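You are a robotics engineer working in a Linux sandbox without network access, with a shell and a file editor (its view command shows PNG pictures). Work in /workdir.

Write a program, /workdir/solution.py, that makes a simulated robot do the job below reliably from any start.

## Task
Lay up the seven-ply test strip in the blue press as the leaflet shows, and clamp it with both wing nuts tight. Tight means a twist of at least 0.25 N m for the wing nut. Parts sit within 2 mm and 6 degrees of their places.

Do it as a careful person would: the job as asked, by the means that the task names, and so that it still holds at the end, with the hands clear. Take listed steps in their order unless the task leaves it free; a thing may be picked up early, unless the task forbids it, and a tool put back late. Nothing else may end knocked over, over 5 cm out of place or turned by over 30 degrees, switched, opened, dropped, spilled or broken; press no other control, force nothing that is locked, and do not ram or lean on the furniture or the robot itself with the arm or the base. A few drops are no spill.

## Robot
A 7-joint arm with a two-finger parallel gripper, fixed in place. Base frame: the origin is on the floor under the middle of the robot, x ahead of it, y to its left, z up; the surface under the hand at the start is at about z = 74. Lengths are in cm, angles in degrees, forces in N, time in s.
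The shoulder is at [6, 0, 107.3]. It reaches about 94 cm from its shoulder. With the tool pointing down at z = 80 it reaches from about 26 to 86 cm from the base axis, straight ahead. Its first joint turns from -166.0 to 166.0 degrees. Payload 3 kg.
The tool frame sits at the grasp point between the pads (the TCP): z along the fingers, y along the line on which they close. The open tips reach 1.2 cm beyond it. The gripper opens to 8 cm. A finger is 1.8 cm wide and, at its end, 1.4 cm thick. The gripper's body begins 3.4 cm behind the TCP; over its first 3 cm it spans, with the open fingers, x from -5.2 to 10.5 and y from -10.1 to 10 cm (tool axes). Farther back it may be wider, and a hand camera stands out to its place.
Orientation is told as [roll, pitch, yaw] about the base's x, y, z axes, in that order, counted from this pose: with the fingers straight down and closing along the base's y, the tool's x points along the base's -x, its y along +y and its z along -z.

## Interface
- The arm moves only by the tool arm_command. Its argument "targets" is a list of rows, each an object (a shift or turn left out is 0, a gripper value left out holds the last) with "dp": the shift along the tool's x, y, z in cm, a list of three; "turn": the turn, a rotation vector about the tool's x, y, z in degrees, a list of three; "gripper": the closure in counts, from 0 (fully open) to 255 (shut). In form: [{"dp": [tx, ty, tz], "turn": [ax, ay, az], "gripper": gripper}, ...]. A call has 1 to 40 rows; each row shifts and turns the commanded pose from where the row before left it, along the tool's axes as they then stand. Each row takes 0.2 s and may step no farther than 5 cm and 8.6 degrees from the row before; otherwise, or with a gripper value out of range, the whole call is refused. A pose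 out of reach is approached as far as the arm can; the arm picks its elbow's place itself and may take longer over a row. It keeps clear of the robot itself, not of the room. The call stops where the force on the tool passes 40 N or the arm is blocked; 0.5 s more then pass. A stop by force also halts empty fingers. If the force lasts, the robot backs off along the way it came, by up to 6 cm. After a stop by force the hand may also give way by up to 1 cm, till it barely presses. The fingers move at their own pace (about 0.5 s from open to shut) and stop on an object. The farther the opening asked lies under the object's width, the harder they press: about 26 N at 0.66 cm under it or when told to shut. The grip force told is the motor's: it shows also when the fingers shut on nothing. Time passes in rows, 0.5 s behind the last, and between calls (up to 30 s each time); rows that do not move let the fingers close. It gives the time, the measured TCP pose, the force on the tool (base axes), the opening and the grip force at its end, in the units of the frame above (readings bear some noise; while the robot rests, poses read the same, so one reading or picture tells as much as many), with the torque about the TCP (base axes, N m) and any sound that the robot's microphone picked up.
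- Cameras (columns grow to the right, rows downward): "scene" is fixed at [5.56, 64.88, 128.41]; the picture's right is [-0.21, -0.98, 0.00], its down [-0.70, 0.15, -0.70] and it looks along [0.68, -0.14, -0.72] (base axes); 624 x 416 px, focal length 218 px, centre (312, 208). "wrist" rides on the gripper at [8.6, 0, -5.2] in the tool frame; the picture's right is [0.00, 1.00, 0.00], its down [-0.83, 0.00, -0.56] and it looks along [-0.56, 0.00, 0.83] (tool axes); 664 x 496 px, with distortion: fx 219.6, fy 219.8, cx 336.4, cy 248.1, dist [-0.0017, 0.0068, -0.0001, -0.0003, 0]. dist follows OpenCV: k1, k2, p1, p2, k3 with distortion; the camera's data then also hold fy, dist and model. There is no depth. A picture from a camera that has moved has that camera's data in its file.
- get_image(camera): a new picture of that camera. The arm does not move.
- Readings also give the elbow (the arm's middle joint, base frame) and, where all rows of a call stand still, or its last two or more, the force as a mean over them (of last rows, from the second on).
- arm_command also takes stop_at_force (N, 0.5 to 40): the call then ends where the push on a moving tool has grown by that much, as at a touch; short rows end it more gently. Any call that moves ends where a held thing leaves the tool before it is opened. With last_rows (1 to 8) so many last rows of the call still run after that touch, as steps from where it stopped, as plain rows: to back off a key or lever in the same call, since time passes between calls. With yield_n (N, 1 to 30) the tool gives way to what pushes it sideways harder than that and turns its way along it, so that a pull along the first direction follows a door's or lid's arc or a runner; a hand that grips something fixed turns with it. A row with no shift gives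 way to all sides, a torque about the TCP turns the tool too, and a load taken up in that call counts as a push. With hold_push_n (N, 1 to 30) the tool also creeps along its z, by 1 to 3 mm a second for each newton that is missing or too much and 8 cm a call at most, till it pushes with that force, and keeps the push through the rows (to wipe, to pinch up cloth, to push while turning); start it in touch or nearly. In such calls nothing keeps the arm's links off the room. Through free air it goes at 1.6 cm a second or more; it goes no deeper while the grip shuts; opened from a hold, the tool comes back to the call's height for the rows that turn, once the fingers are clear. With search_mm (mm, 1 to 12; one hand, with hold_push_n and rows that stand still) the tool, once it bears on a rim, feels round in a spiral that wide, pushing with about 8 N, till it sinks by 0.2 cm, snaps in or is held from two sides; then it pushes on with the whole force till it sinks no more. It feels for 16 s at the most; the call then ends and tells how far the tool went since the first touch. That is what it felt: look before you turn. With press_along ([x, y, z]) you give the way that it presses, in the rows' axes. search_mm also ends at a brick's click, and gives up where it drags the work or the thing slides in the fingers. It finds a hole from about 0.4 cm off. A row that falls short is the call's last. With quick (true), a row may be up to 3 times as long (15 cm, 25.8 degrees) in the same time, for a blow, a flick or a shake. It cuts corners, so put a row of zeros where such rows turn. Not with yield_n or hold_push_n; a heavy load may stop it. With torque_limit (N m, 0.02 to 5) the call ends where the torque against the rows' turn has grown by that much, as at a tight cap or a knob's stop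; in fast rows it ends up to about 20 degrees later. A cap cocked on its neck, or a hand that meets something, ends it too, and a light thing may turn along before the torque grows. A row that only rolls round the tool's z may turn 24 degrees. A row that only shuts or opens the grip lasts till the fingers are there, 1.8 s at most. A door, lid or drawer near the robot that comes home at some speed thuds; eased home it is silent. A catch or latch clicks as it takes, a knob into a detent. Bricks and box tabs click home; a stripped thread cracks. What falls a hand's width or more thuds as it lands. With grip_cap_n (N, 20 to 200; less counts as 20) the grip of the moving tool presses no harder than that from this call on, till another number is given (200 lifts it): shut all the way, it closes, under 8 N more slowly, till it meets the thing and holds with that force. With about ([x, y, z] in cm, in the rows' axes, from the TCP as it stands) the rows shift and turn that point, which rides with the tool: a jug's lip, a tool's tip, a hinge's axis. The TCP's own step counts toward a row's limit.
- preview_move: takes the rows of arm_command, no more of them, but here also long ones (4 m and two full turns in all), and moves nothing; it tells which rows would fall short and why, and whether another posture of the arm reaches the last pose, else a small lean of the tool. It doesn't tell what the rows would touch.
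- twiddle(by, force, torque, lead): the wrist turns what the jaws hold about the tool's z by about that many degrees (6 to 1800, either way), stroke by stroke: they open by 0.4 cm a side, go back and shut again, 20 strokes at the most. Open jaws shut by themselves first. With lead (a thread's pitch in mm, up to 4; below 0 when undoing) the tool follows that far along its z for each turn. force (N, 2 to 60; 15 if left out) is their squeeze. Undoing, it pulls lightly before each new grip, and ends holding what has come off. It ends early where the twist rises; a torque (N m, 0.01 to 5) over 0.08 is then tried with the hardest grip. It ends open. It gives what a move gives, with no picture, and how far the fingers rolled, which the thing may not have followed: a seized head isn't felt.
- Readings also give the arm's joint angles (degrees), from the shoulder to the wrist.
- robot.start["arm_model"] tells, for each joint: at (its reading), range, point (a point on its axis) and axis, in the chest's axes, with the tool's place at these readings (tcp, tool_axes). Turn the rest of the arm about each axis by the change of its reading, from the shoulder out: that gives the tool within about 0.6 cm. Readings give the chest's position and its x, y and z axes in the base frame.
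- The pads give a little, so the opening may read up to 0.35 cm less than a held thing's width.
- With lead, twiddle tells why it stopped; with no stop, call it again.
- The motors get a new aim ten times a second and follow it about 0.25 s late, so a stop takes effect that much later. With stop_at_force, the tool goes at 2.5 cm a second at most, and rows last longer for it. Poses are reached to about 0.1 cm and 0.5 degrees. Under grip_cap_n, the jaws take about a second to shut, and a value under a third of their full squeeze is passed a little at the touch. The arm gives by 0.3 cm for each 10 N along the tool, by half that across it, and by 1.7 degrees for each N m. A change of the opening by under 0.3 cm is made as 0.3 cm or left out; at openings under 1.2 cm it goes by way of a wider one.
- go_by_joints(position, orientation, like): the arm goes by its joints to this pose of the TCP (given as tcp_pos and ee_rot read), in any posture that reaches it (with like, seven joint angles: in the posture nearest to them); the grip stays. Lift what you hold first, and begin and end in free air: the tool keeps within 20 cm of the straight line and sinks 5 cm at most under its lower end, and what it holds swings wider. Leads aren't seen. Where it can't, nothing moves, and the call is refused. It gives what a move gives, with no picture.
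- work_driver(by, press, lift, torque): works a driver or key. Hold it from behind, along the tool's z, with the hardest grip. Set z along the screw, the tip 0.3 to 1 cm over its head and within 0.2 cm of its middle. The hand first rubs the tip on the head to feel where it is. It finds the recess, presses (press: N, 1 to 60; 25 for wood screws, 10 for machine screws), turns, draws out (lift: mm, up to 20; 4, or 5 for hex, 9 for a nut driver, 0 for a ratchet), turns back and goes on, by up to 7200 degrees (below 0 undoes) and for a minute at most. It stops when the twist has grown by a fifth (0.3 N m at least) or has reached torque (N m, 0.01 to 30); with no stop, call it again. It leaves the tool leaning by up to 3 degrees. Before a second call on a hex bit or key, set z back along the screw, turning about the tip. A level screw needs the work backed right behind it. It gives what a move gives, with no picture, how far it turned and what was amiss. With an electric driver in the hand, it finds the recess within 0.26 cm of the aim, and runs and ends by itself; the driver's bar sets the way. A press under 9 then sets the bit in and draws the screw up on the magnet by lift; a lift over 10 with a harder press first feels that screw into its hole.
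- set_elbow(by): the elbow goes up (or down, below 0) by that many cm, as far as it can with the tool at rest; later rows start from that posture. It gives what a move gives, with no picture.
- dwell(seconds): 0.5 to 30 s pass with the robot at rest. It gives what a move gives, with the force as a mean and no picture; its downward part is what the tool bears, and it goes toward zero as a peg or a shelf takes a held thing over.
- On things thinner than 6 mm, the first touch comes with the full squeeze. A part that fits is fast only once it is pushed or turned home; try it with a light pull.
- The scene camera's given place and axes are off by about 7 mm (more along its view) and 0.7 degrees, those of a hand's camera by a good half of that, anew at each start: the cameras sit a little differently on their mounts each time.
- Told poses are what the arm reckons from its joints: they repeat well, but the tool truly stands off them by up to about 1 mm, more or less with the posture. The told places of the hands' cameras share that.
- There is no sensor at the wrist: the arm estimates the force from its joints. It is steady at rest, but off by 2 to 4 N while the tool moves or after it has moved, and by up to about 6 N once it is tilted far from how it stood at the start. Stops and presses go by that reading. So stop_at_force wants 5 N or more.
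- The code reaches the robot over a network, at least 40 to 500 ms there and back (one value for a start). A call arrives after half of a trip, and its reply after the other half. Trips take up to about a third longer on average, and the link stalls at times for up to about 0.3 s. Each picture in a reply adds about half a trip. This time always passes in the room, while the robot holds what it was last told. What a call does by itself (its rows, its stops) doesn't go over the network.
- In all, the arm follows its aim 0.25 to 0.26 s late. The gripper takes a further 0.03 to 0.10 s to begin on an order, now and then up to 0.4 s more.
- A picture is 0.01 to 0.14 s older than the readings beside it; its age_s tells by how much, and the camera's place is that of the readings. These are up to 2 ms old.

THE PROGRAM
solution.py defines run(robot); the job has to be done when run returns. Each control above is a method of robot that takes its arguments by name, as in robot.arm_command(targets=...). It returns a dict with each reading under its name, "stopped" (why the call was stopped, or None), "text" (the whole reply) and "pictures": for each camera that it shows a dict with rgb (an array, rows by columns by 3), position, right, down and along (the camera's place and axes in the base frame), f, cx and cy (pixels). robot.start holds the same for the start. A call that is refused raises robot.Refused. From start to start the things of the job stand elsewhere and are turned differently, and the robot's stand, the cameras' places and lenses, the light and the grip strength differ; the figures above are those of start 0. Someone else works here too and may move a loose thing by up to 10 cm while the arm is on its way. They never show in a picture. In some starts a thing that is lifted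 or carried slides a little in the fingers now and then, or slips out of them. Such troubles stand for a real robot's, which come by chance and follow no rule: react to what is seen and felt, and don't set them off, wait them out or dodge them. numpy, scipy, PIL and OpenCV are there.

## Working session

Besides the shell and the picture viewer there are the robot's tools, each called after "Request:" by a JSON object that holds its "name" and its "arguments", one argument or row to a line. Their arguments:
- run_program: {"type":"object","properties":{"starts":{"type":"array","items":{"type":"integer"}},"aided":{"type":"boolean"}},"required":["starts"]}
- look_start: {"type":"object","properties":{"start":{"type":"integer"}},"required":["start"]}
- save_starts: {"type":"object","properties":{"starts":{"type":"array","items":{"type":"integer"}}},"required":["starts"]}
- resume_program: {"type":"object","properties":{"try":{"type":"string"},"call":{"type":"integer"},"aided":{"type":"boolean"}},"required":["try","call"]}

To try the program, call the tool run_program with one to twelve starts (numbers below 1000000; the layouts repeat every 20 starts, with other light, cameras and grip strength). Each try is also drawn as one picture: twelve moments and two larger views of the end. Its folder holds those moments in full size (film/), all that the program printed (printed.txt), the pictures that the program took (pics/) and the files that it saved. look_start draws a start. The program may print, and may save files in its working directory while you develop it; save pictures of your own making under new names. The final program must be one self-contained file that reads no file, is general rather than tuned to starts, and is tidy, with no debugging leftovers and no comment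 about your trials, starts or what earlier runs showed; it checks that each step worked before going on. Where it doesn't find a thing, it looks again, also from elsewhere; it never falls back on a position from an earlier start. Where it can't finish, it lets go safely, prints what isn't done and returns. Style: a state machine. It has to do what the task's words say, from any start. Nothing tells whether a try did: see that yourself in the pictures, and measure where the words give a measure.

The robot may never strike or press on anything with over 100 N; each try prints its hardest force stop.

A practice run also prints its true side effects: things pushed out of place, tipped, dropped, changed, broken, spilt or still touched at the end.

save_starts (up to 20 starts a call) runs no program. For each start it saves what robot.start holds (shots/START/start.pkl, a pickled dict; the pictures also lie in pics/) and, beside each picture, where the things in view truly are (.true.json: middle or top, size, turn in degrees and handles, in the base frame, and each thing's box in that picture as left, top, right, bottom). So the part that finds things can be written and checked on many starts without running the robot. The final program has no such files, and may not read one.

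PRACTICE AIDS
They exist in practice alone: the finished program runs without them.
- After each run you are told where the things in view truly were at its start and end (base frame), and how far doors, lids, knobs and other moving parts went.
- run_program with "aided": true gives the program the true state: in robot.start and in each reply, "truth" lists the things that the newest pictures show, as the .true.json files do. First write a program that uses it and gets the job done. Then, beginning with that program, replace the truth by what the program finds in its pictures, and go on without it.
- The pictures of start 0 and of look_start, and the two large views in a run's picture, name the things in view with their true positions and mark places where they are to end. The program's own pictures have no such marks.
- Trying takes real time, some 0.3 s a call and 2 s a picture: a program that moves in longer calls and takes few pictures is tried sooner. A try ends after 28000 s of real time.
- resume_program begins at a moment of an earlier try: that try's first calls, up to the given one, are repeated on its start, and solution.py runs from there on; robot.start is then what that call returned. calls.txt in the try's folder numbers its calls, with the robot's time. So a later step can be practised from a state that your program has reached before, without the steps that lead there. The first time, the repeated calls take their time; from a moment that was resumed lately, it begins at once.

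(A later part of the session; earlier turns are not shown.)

View /workdir/v/a.png

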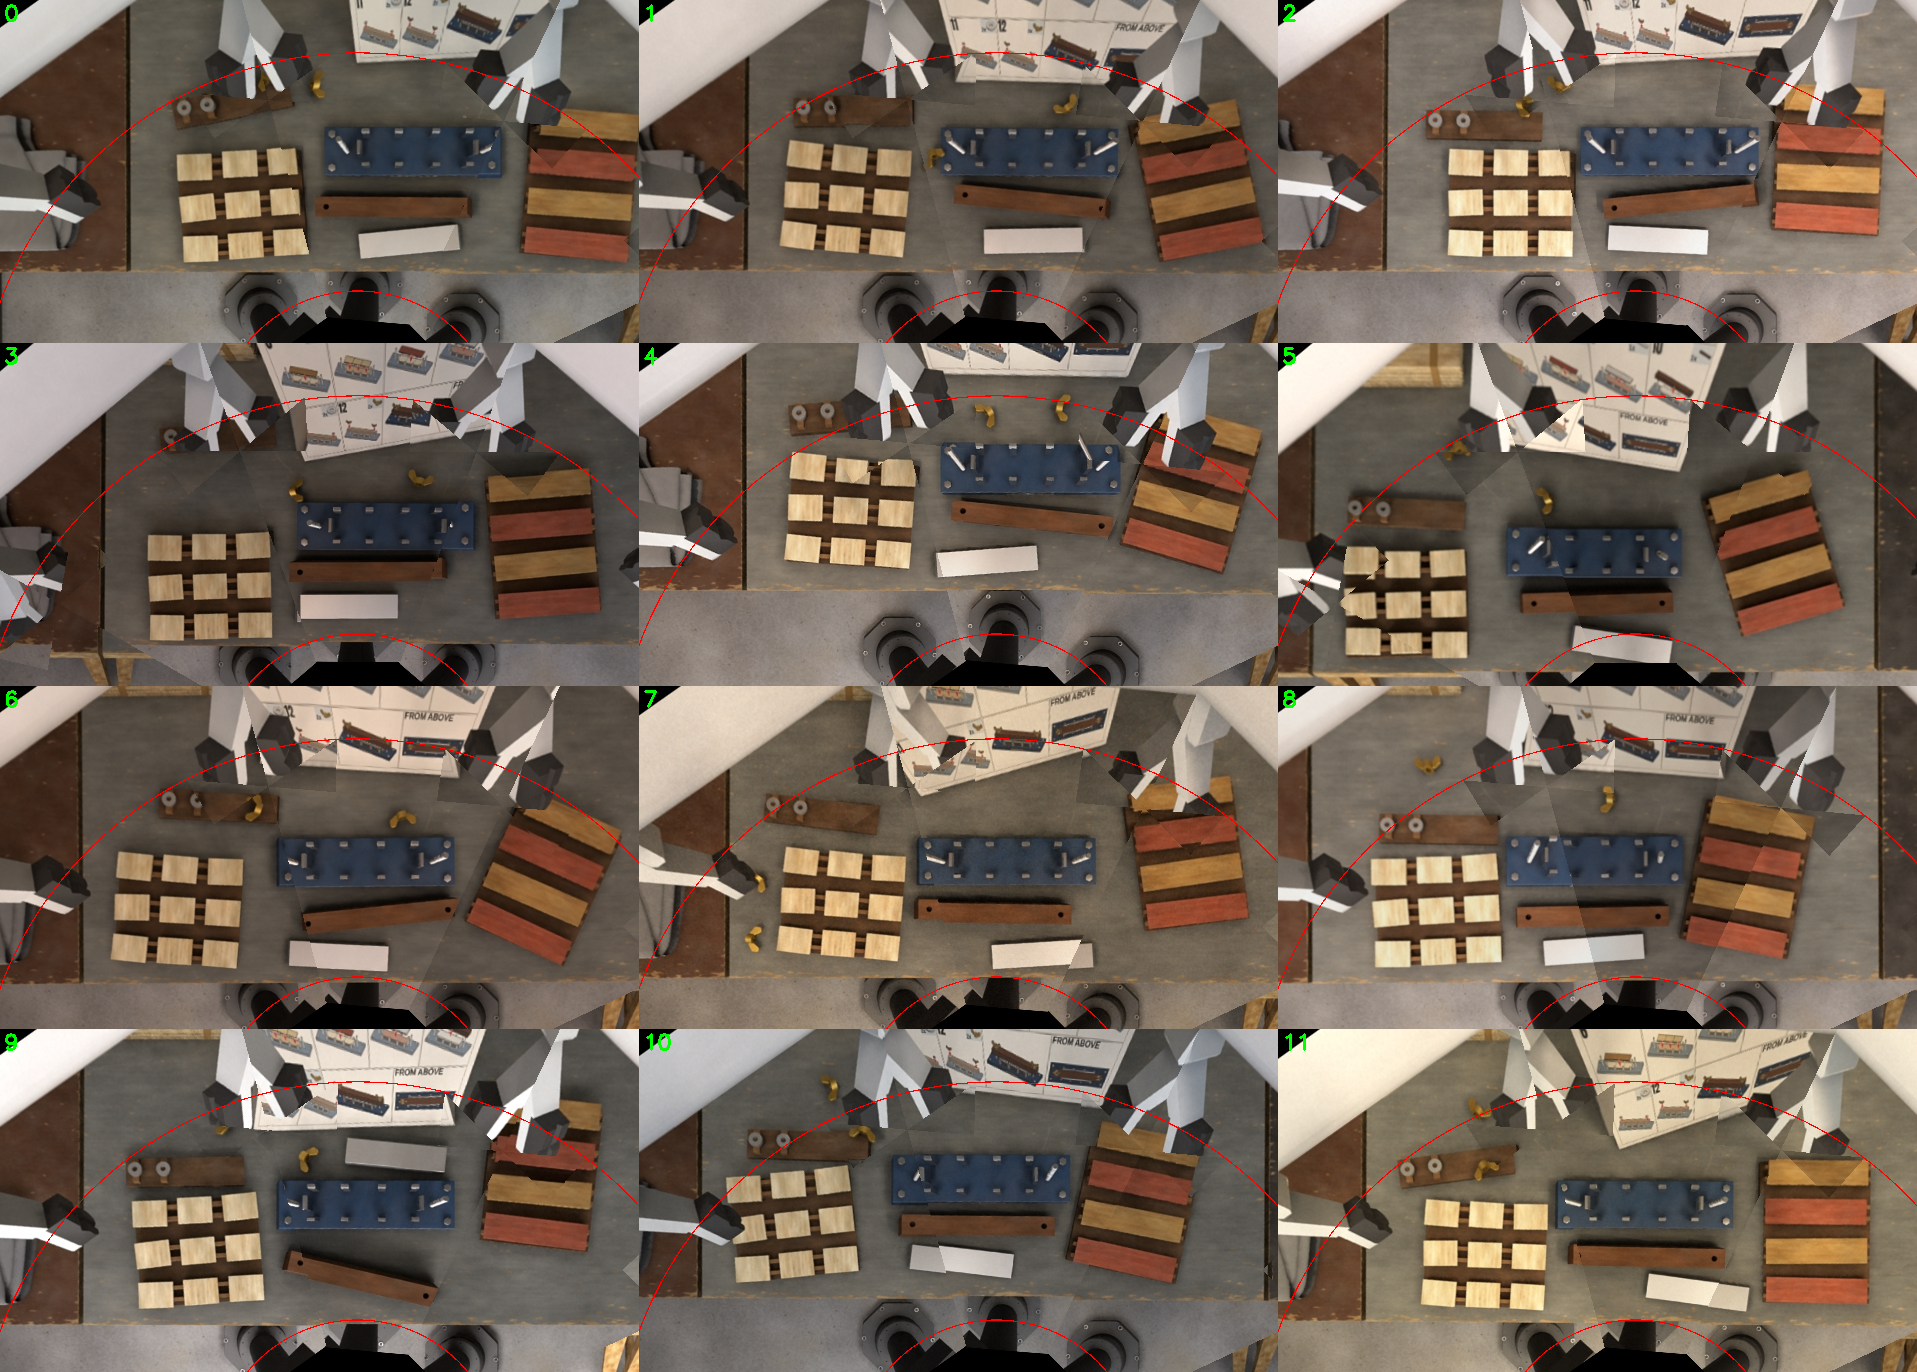

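View /workdir/v/b.png

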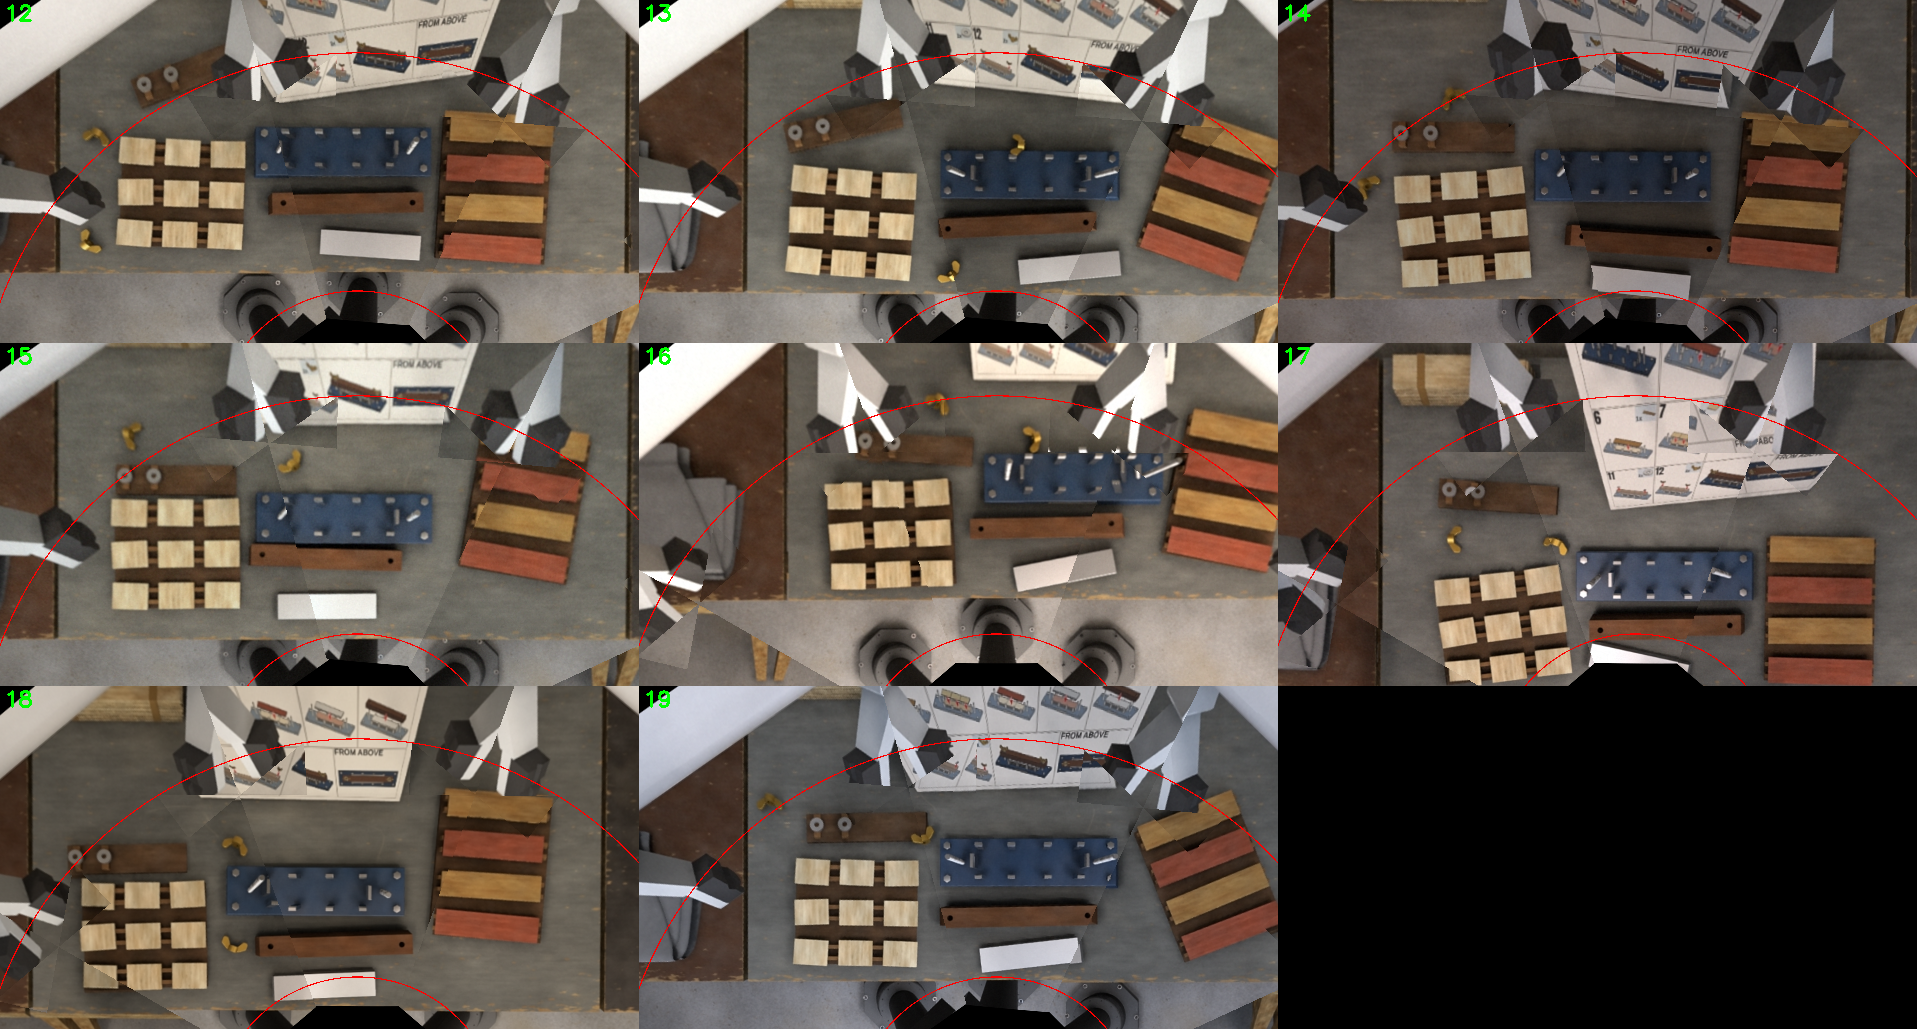

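```bash
cd /workdir; ls; cat base.py; cat tl.py; cat cal0.py; cat cal1.py; ls runs
```

```text
base.py
cal0.py
cal1.py
cal25.pkl
cal45.pkl
cal5.pkl
ex1.py
ex2.py
ex3.py
ex4.py
me1.py
mont.py
mos.py
pics
runs
shots
solution.py
start0
tl.py
v
import numpy as np, cv2, pickle
from scipy.spatial.transform import Rotation as Rot
R0=np.diag([-1.,1.,-1.])
def rot(r,p,y): return Rot.from_euler('xyz',[r,p,y],degrees=True).as_matrix()@R0
def eul(R): return Rot.from_matrix(R@R0).as_euler('xyz',degrees=True)
def rv2m(v): return cv2.Rodrigues(np.radians(np.asarray(v,float)))[0]
def m2rv(M): return Rot.from_matrix(M).as_rotvec(degrees=True)
class Kin:
    def __init__(s,st):
        m=st['arm_model']; s.at=np.array(m['at']); s.rng=np.array(m['range']); c=np.array(st['chest position'])
        s.pt=np.array(m['point'])+c; s.ax=np.array(m['axis']); s.ax/=np.linalg.norm(s.ax,axis=1)[:,None]
        s.tcp=np.array(m['tcp'])+c; s.R=np.array(m['tool_axes']).T
    def fk(s,q):
        R=np.eye(3);t=np.zeros(3);P=[];A=[]
        for i in range(7):
            P.append(R@s.pt[i]+t);A.append(R@s.ax[i])
            M=rv2m(s.ax[i]*(q[i]-s.at[i])); t=R@(s.pt[i]-M@s.pt[i])+t; R=R@M
        return R@s.tcp+t,R@s.R,np.array(P),np.array(A)
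    def ik(s,p,R):
        az=np.degrees(np.arctan2(p[1],p[0]-6)); yaw=eul(R)[2]
        q=np.array([az,15,0,120,0,50,(az-yaw+225)%360-225.])
        free=[0,1,3,4,5,6]
        for _ in range(60):
            pp,RR,P,A=s.fk(q); e=np.r_[p-pp,np.radians(m2rv(R@RR.T))*30]
            if np.linalg.norm(e)<0.005: return q
            J=np.vstack([np.cross(A,pp-P).T,A.T*30])[:,free]
            d=np.degrees(np.linalg.solve(J.T@J+np.eye(6)*2,J.T@e)); q[free]+=d*min(1,20/abs(d).max())
        return None
class Arm:
    def __init__(s,robot):
        s.r=robot; s.k=Kin(robot.start); s.take(robot.start); s.sync()
    def take(s,o):
        s.o=o; s.mp=np.array(o['tcp_pos'],float); s.mR=rot(*o['ee_rot']); return o
    def sync(s): s.p=s.mp.copy(); s.R=s.mR.copy()
    def rows(s,p,R,step=4.5,astep=8.,grip=None):
        rv=m2rv(s.R.T@R); d=np.array(p,float)-s.p
        n=int(max(1,np.ceil(np.linalg.norm(d)/step),np.ceil(np.linalg.norm(rv)/astep)))
        out=[];Rk=s.R
        for i in range(n):
            row={'dp':(Rk.T@d/n).tolist(),'turn':(rv/n).tolist()}
            if grip is not None: row['gripper']=int(grip)
            out.append(row); Rk=Rk@rv2m(rv/n)
        return out
    def rep(s,tag,p,R):
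        o=s.o; print(tag,np.round(p,2),'err',np.round(s.mp-p,2),np.round(m2rv(s.mR@R.T),2),o['stopped'],o['wrist_force'],o['gripper_width'],o['time_s'],o['joint angles'])
    def go(s,p,R=None,step=4.5,astep=8.,grip=None,**kw):
        R=s.R if R is None else R; p=np.array(p,float)
        rows=s.rows(p,R,step,astep,grip)
        for i in range(0,len(rows),40):
            o=s.take(s.r.arm_command(targets=rows[i:i+40],**kw))
            if o['stopped']: break
        s.rep('go',p,R); s.p=p;s.R=R
        if o['stopped'] or np.linalg.norm(s.mp-p)>0.4: s.sync()
        return o
    def jgo(s,p,R):
        p=np.array(p,float); q=s.k.ik(p,R)
        o=s.take(s.r.go_by_joints(position=p.tolist(),orientation=eul(R).tolist(),like=q.tolist())); s.rep('jgo',p,R); s.p=p;s.R=R; return o
    def pic(s,c='wrist'): return s.r.get_image(camera=c)['pictures'][c]
import json, pickle, numpy as np, cv2
def load(path):
    c=json.load(open(path+'.json')); c={k:(np.array(v,float) if isinstance(v,list) else v) for k,v in c.items()}
    c['rgb']=cv2.imread(path+'.png')[:,:,::-1].copy(); return c
def K(c): return np.array([[c['f'],0,c['cx']],[0,c.get('fy',c['f']),c['cy']],[0,0,1.]])
def Rc(c):
    M=np.array([c['right'],c['down'],c['along']]); u,_,v=np.linalg.svd(M); return u@v
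def ray(c,uv):
    p=cv2.undistortPoints(np.array(uv,float).reshape(-1,1,2),K(c),np.array(c.get('dist',np.zeros(5)),float)).reshape(-1,2)
    return np.c_[p,np.ones(len(p))]@Rc(c)
def onz(c,uv,z):
    d=ray(c,uv); return c['position']+d*((z-c['position'][2])/d[:,2])[:,None]
def proj(c,P):
    q=(np.array(P,float).reshape(-1,3)-c['position'])@Rc(c).T
    return cv2.projectPoints(q,np.zeros(3),np.zeros(3),K(c),np.array(c.get('dist',np.zeros(5)),float))[0].reshape(-1,2)
def tri(obs):
    A=np.zeros((3,3));b=np.zeros(3)
    for c,uv in obs:
        d=ray(c,uv)[0];d/=np.linalg.norm(d);M=np.eye(3)-np.outer(d,d);A+=M;b+=M@c['position']
    return np.linalg.solve(A,b)
import sys,glob
from tl import *
from base import rv2m,m2rv
from scipy.optimize import least_squares
from scipy.ndimage import map_coordinates
np.set_printoptions(precision=3,suppress=True,linewidth=160)
class V:
        c=load(path); s.c=c; s.name=path; s.R0=Rc(c).T; s.p0=c['position']; s.img=cv2.GaussianBlur(c['rgb'].astype(np.float32),(0,0),0.6); s.set(np.zeros(6))
    def set(s,f,k=None):
        s.R=s.R0@rv2m(f[:3]); s.p=s.p0+s.R0@f[3:6]; s.k=np.zeros(4) if k is None else k
    def proj(s,P):
        q=(P-s.p)@s.R; x=q[:,0]/np.maximum(q[:,2],.1); y=q[:,1]/np.maximum(q[:,2],.1); r=np.minimum(x*x+y*y,5); c=s.c; d=c['dist']
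        g=1+(d[0]+s.k[3]*.01)*r+d[1]*r*r
        return np.c_[c['cx']+s.k[1]+(c['f']+s.k[0])*(x*g+2*d[2]*x*y+d[3]*(r+2*x*x)),c['cy']+s.k[2]+(c['fy']+s.k[0])*(y*g+d[2]*(r+2*y*y)+2*d[3]*x*y)]
    def ortho(s,o,ex,ey,w,h,res):
        gx,gy=np.meshgrid(np.arange(-w/2,w/2,res)+res/2,np.arange(-h/2,h/2,res)+res/2)
        P=np.array(o)+gx.reshape(-1,1)*ex+gy.reshape(-1,1)*ey; uv=s.proj(P).astype(np.float32).reshape(*gx.shape,2)
        return cv2.remap(s.c['rgb'],uv,None,cv2.INTER_CUBIC)
def samples(L,W):
    P=[];N=[]
    for n,a,b in (((1,0),L/2,W/2),((-1,0),L/2,W/2),((0,1),W/2,L/2),((0,-1),W/2,L/2)):
        n=np.array(n,float);t=np.array([-n[1],n[0]])
        for u in np.linspace(-b+.4,b-.4,int(b*2/.7)): P.append(n*a+t*u);N.append(n)
    return np.array(P),np.array(N)
def world(o,P,N):
    c,s=np.cos(np.radians(o[2])),np.sin(np.radians(o[2])); M=np.array([[c,s],[-s,c]])
    return np.c_[P@M+o[:2],np.full(len(P),o[3])],np.c_[N@M,np.zeros(len(P))]
def search(v,P,N,w):
    uv=v.proj(P); T=np.cross([0,0,1],N); t=v.proj(P+T*.05)-uv; t/=np.linalg.norm(t,axis=1)[:,None]+1e-9
    n=np.c_[t[:,1],-t[:,0]]; n*=np.sign(((v.proj(P+N*.05)-uv)*n).sum(1))[:,None]
    ok=(((v.p-P)*N).sum(1)<0.3)&(uv[:,0]>10)&(uv[:,0]<654)&(uv[:,1]>10)&(uv[:,1]<300)&(((P-v.p)@v.R)[:,2]>3)&(np.linalg.norm(P-v.p,axis=1)<38)
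    k=np.arange(-w-1,w+1.01,.5); S=0
    for j in (-1,0,1):
        S=S+cv2.remap(v.img,(uv[:,None]+n[:,None]*k[None,:,None]+t[:,None]*j).astype(np.float32),None,cv2.INTER_CUBIC)/3
    g=np.linalg.norm(S[:,2:]-S[:,:-2],axis=2); i=g[:,1:-1].argmax(1)+1; r=np.arange(len(P))
    a,b,c=g[r,i-1],g[r,i],g[r,i+1]; off=k[i+1]+.25*(a-c)/np.minimum(a-2*b+c,-1e-6)
    ok&=(b>6)&(b>=a)&(b>=c)
    return ok,uv+n*off[:,None],n
OB=[(41.6,-32.9,-74,76.1,21,5.2),(49.4,-30.4,-72,76.1,21,5.2),(65.1,-25.7,-73,76.1,21,5.2),(57.2,-27.8,-73,76.1,21,5.2),(34,3,-98,75,21,5.2),(43.3,8.5,-88,77,32,4),(53,9,-91,75.6,36,10)]+[(x,y,a,76.2,7,5.2) for x,y,a in ((33.8,57.6,-91),(34.1,48.4,-89),(34.3,39.2,-90),(42.1,57.8,-86),(42.4,48.6,-88),(42.6,39.4,-88),(50.4,58,-91),(50.7,48.8,-90),(50.9,39.6,-87))]
def calib(paths,freek=False):
    Vs=[V(p) for p in paths]; ob=np.array(OB,float); SS=[samples(o[4],o[5]) for o in ob]
    x=np.r_[np.zeros(6),np.zeros(5),np.zeros(ob.size)]
    def un(x):
        for v in Vs: v.set(x[:6],x[7:11])
        d=x[11:].reshape(-1,6); o=ob+d
        return [world(o[i],SS[i][0]*(o[i,4:]/ob[i,4:]),SS[i][1]) for i in range(len(ob))],d
    for w in (7,5,3,2,2):
        W,_=un(x); PP=np.vstack([a for a,b in W]); NN=np.vstack([b for a,b in W]); M=[search(v,PP,NN,w) for v in Vs]
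        def res(x,sp=False):
            W,d=un(x); PP=np.vstack([a for a,b in W])
            r=[((m[1][m[0]]-v.proj(PP[m[0]]))*m[2][m[0]]).sum(1)-x[6] for v,m in zip(Vs,M)]
            if sp: return r
            return np.r_[np.concatenate(r),x[7:11]*(0.1 if freek else 1e3),(d*[.1,.1,.01,1,1,1]).ravel()*.3]
        x=least_squares(res,x,loss='cauchy',f_scale=w/6,max_nfev=12,x_scale='jac').x
    for v,r in zip(Vs,res(x,True)): print(v.name[-9:-6],len(r),'%.2f'%np.median(abs(r)) if len(r) else '',end=' | ')
    print('\nfix',x[:6],'bias',x[6],'k',x[7:11]); print(ob+x[11:].reshape(-1,6)); return x,ob+x[11:].reshape(-1,6)
if __name__=='__main__':
    ps=[p[:-4] for p in sorted(glob.glob('runs/004_start%s/pics/*wrist.png'%sys.argv[1]))]
    if sys.argv[1]=='5': ps+=['runs/002_start5/pics/%03d_wrist'%i for i in (29,31,34,43,46,48)]
    x,o=calib(ps,len(sys.argv)>2); pickle.dump((x,o),open('cal%s.pkl'%sys.argv[1],'wb'))
from cal0 import *
def gn(res,x,sig,x0,scale,it=3):
    for _ in range(it):
        r=res(x); J=np.array([(res(x+e*1e-3)-r)/1e-3 for e in np.eye(len(x))]).T
        w=1/(1+(r/scale)**2)**2/0.5**2
        x=x-np.linalg.solve(J.T@(J*w[:,None])+np.diag(1/sig**2),J.T@(w*r)+(x-x0)/sig**2)
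    return x
def calib(paths,freek,gam,ob,sz=.002):
    Vs=[V(p) for p in paths]
    for v in Vs: v.img=cv2.GaussianBlur((v.c['rgb'].astype(np.float32)/255)**gam*255,(0,0),0.6)
    SS=[samples(o[4],o[5]) for o in ob]
    x=np.r_[np.zeros(6),0,0,-.5,-.5,0,np.zeros(ob.size)]; x0=x.copy()
    so=np.tile([.5,.5,2,sz,.001,.001],(len(ob),1)); so[6,3:]=.3
    sig=np.r_[1,1,1,1,1,1,1,np.ones(4)*(2 if freek else 1e-3),so.ravel()]
    def un(x):
        for v in Vs: v.set(x[:6],x[7:11])
        o=ob+x[11:].reshape(-1,6)
        return [world(o[i],SS[i][0]*(o[i,4:]/ob[i,4:]),SS[i][1]) for i in range(len(ob))]
    for w in (7,5,3,2,2):
        W=un(x); PP=np.vstack([a for a,b in W]); NN=np.vstack([b for a,b in W]); M=[search(v,PP,NN,w) for v in Vs]
        def res(x,sp=False):
            PP=np.vstack([a for a,b in un(x)])
            r=[((m[1][m[0]]-v.proj(PP[m[0]]))*m[2][m[0]]).sum(1)-x[6] for v,m in zip(Vs,M)]
            return r if sp else np.concatenate(r)
        x=gn(res,x,sig,x0,w/2.5,2)
    print('gam',gam,'med %.3f'%np.median(abs(res(x))),'fix',x[:6],'bias %.2f'%x[6],'k',x[7:11],'press',ob[6]+x[11:].reshape(-1,6)[6]); return x,ob+x[11:].reshape(-1,6)
if __name__=='__main__':
  ob=np.array(OB,float); ob[6]=53.43,9.09,-89.9,75.7,37,10
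  for s in ('5','25','45'):
    ps=[p[:-4] for p in sorted(glob.glob('runs/004_start%s/pics/*wrist.png'%s))]
    for fk,g in ((1,1),(0,1),(0,1.6),(0,2.2)):
        x,o=calib(ps,fk,g,ob,.03)
        if (fk,g)==(0,1): pickle.dump((x,o),open('cal%s.pkl'%s,'wb'))
  print(o)
002_start5
003_start5
004_start25
004_start45
004_start5
005_start0
005_start1
005_start2
005_start3
005_start4
005_start5
005_start6
005_start7
005_start8
005_start9
006_start10
006_start11
006_start12
006_start13
006_start14
006_start15
006_start16
006_start17
006_start18
006_start19
```

View /workdir/start0/pics/000_scene.png

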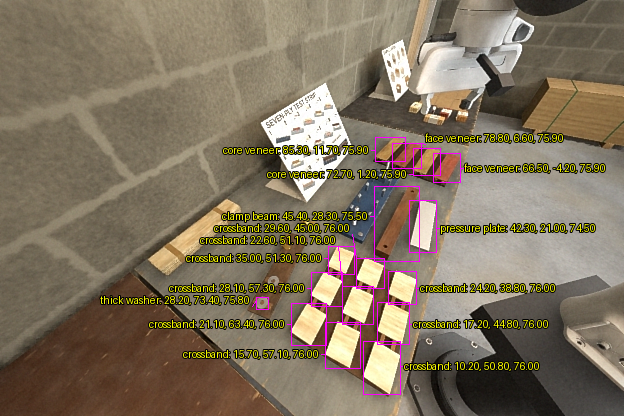

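View /workdir/start0/pics/000_wrist.png

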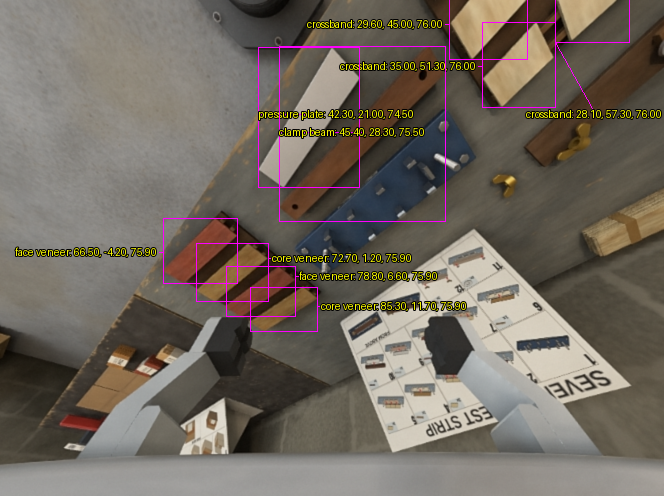

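```bash
cd /workdir; cat mont.py; cat mos.py; cat me1.py; cat ex3.py; ls runs/004_start5/pics | head -60; ls v
```

```text
import sys,cv2,numpy as np,glob
# mont.py run cols scale ids...
run=sorted(glob.glob('runs/%s*'%sys.argv[1]))[0]; cols=int(sys.argv[2]); sc=float(sys.argv[3])
ims=[]
for a in sys.argv[4:]:
    crop=None
    if ':' in a: a,c=a.split(':'); crop=list(map(int,c.split(',')))
    f=glob.glob(run+'/pics/%03d_*.png'%int(a))[0]; im=cv2.imread(f)
    if crop: im=im[crop[1]:crop[3],crop[0]:crop[2]]
    im=cv2.resize(im,None,fx=sc,fy=sc,interpolation=cv2.INTER_CUBIC if sc>1 else cv2.INTER_AREA)
    cv2.putText(im,a,(4,16),0,0.55,(0,255,0),1); ims.append(im)
h=max(i.shape[0] for i in ims);w=max(i.shape[1] for i in ims)
ims=[np.pad(i,((0,h-i.shape[0]),(0,w-i.shape[1]),(0,0))) for i in ims]
while len(ims)%cols: ims.append(ims[0]*0)
cv2.imwrite('v/m.png',np.vstack([np.hstack(ims[k:k+cols]) for k in range(0,len(ims),cols)]))
from cal0 import *
ims=[]
for s in range(20):
    r=glob.glob('runs/00[56]_start%d'%s)[0]; Vs=[V(p[:-4]) for p in sorted(glob.glob(r+'/pics/*wrist.png'))[1:]]
    T=json.load(open('shots/%d/pics/000_scene.true.json'%s))['things']; b=[t for t in T if t['name']=='clamp beam'][0]
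    az=np.radians(0 if s in (3,5,16,17,18) else 45); e1=np.array([np.sin(az),-np.cos(az),0]); e2=-np.array([np.cos(az),np.sin(az),0])
    o=np.array([6,0,75.])-e2*55-e1*8; res=.21;w,h=134,72
    gx,gy=np.meshgrid(np.arange(-w/2,w/2,res),np.arange(-h/2,h/2,res)); P=o+gx.reshape(-1,1)*e1+gy.reshape(-1,1)*e2
    best=np.full(len(P),1e9); out=np.zeros((len(P),3),np.uint8)
    for v in Vs:
        uv=v.proj(P); d=np.linalg.norm(P-v.p,axis=1); d[(uv[:,0]<0)|(uv[:,0]>663)|(uv[:,1]<0)|(uv[:,1]>425)|((uv[:,1]>305)&(abs(uv[:,0]-336)>60))]+=1e3
        im=cv2.remap(v.c['rgb'],uv.astype(np.float32).reshape(*gx.shape,2),None,cv2.INTER_LINEAR).reshape(-1,3); m=d<best; out[m]=im[m]; best[m]=d[m]
    rr=np.hypot(P[:,0]-6,P[:,1]); out[abs(rr-80)<.12]=(255,0,0); out[abs(rr-30)<.12]=(255,0,0)
    im=out.reshape(*gx.shape,3)[:,:,::-1].copy(); cv2.putText(im,str(s),(4,20),0,.7,(0,255,0),2); ims.append(im)
ims.append(ims[0]*0)
cv2.imwrite('v/a.png',np.vstack([np.hstack(ims[k:k+3]) for k in range(0,12,3)]))
cv2.imwrite('v/b.png',np.vstack([np.hstack(ims[k:k+3]) for k in range(12,21,3)]))
from cal0 import *
x,o=pickle.load(open('cal5.pkl','rb')); pr=o[6]; a=np.radians(pr[2]+180); ex=np.array([np.cos(a),np.sin(a),0]); ey=np.cross([0,0,1],ex); ez=np.array([0,0,1.]); O=np.array([pr[0],pr[1],0])
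def get(r,i):
    v=V('runs/%s_start5/pics/%03d_wrist'%(r,i)); v.set(x[:6],x[7:11]); return v
def pan(v,c,e1,e2,w,h,res=.025,gain=1.6):
    im=v.ortho(O+c[0]*ex+c[1]*ey+c[2]*ez,np.array(e1)@[ex,ey,ez],np.array(e2)@[ex,ey,ez],w,h,res)
    im=np.clip(im*gain,0,255).astype(np.uint8)[:,:,::-1].copy()
    c1=np.dot(c,e1);c2=np.dot(c,e2)
    for u in range(int(np.ceil(c1-w/2)),int(c1+w/2)+1):
        px=int(round((u-c1+w/2)/res-.5)); cv2.putText(im,str(u),(px-4,12),0,.4,(0,255,255))
        for t in range(int(np.ceil(c2-h/2)),int(c2+h/2)+1):
            py=int(round((t-c2+h/2)/res-.5)); cv2.drawMarker(im,(px,py),(0,0,255),cv2.MARKER_CROSS,5)
    for t in range(int(np.ceil(c2-h/2)),int(c2+h/2)+1): cv2.putText(im,str(t),(0,int((t-c2+h/2)/res)+4),0,.4,(0,255,255))
    cv2.putText(im,v.name[-9:-6]+str(np.round(np.array([ex,ey,ez])@(v.p-O),1))+str(c),(25,im.shape[0]-5),0,.45,(0,255,0))
    return im
def grid(ims,cols):
    h=max(i.shape[0] for i in ims);w=max(i.shape[1] for i in ims)
    ims=[np.pad(i,((0,h-i.shape[0]+2),(0,w-i.shape[1]+2),(0,0))) for i in ims]
    while len(ims)%cols: ims.append(ims[0]*0)
    cv2.imwrite('v/m.png',np.vstack([np.hstack(ims[k:k+cols]) for k in range(0,len(ims),cols)]))
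if __name__=='__main__':
  grid([pan(get('004',44),(10,0,80),(1,0,0),(0,0,-1),15,11),pan(get('004',44),(10,3,80),(1,0,0),(0,0,-1),15,11),pan(get('004',44),(10,-3,80),(1,0,0),(0,0,-1),15,11),
  pan(get('002',36),(11,0,79.8),(1,0,0),(0,1,0),15,11),pan(get('002',34),(11,0,79.8),(1,0,0),(0,1,0),15,11),pan(get('002',34),(11,0,75.8),(1,0,0),(0,1,0),16,11)],3)
def run(robot):
    np.set_printoptions(precision=3,suppress=True,linewidth=200)
    a=Arm(robot)
    C=np.array([8.6,0,-5.13])
    o=a.jgo([53,8,92],rot(0,0,90)); print(o['text'])
    def settle(p,R,w,wa):
        e=p-a.mp; r=m2rv(a.mR.T@R)
        rows=[{'dp':(a.R.T@e+[0,0,-w]).tolist(),'turn':(r+[0,0,wa]).tolist()},{'dp':[0,0,w],'turn':[0,0,-wa]}]
        a.take(robot.arm_command(targets=rows)); a.rep('  settle',p,R)
    for w,wa,t in ((0.25,1.2,[55,12,91]),(0.25,0,[52,3,93]),(0.5,2,[55,12,91]),(0.25,1.2,[52,3,93])):
        t=np.array(t,float); R=rot(0,0,90)
        a.go(t,R)
        for k in range(4): settle(t,R,w,wa)
    def look(cam,r):
        R=rot(*r); a.jgo(np.array(cam)-R@C,R); a.pic()
    for cam,r in (([53,8,96],(0,0,90)),([53,8,96],(0,0,-85)),([42,8,97],(0,0,0)),([42,-4,94],(0,0,0)),([42,20,94],(0,0,0)),([36,8,90],(0,-20,0)),([36,-4,89],(0,-25,0)),([36,20,89],(0,-25,0)),([52,8,104],(0,30,0)),([53,8,98],(0,0,45)),([53,8,98],(0,0,-45))):
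        look(cam,r)
    a.jgo([55,15,97],rot(0,0,0))
    for cam,r in (([56,19,92],(0,0,0)),([64,12,89],(0,0,90)),([64,19,94],(0,25,0)),([63,28,92],(0,0,-80))):
        look(cam,r)
    a.go(a.p+[0,0,8])
    for cam,r in (([53,53,88],(0,0,0)),([57,45,88],(0,0,60)),([44,54,88],(0,-20,0)),([42,48,98],(0,0,45)),([42,48,98],(0,0,135)),([42,48,98],(0,0,-45))):
        look(cam,r)
    for r in ((0,0,-12),(0,0,78),(0,0,168),(0,45,78),(0,45,-12)):
        a.jgo([42,56,98],rot(*r)); a.pic('scene')
000_scene.json
000_scene.png
000_wrist.json
000_wrist.png
027_wrist.json
027_wrist.png
030_wrist.json
030_wrist.png
032_wrist.json
032_wrist.png
034_wrist.json
034_wrist.png
037_wrist.json
037_wrist.png
039_wrist.json
039_wrist.png
041_wrist.json
041_wrist.png
044_wrist.json
044_wrist.png
046_wrist.json
046_wrist.png
049_wrist.json
049_wrist.png
051_wrist.json
051_wrist.png
055_wrist.json
055_wrist.png
057_wrist.json
057_wrist.png
060_wrist.json
060_wrist.png
062_wrist.json
062_wrist.png
066_wrist.json
066_wrist.png
068_wrist.json
068_wrist.png
071_wrist.json
071_wrist.png
073_wrist.json
073_wrist.png
076_wrist.json
076_wrist.png
078_wrist.json
078_wrist.png
081_scene.json
081_scene.png
083_scene.json
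083_scene.png
085_scene.json
085_scene.png
a.png
b.png
m.png
sc0.png
sc1.png
sc2.png
sc3.png
wr0.png
wr1.png
wr2.png
wr3.png
```

```bash
cd /workdir; python mont.py 004_start5 3 1 27 30 39 44 55 57 60 62 66
```

```text
(no output)
```

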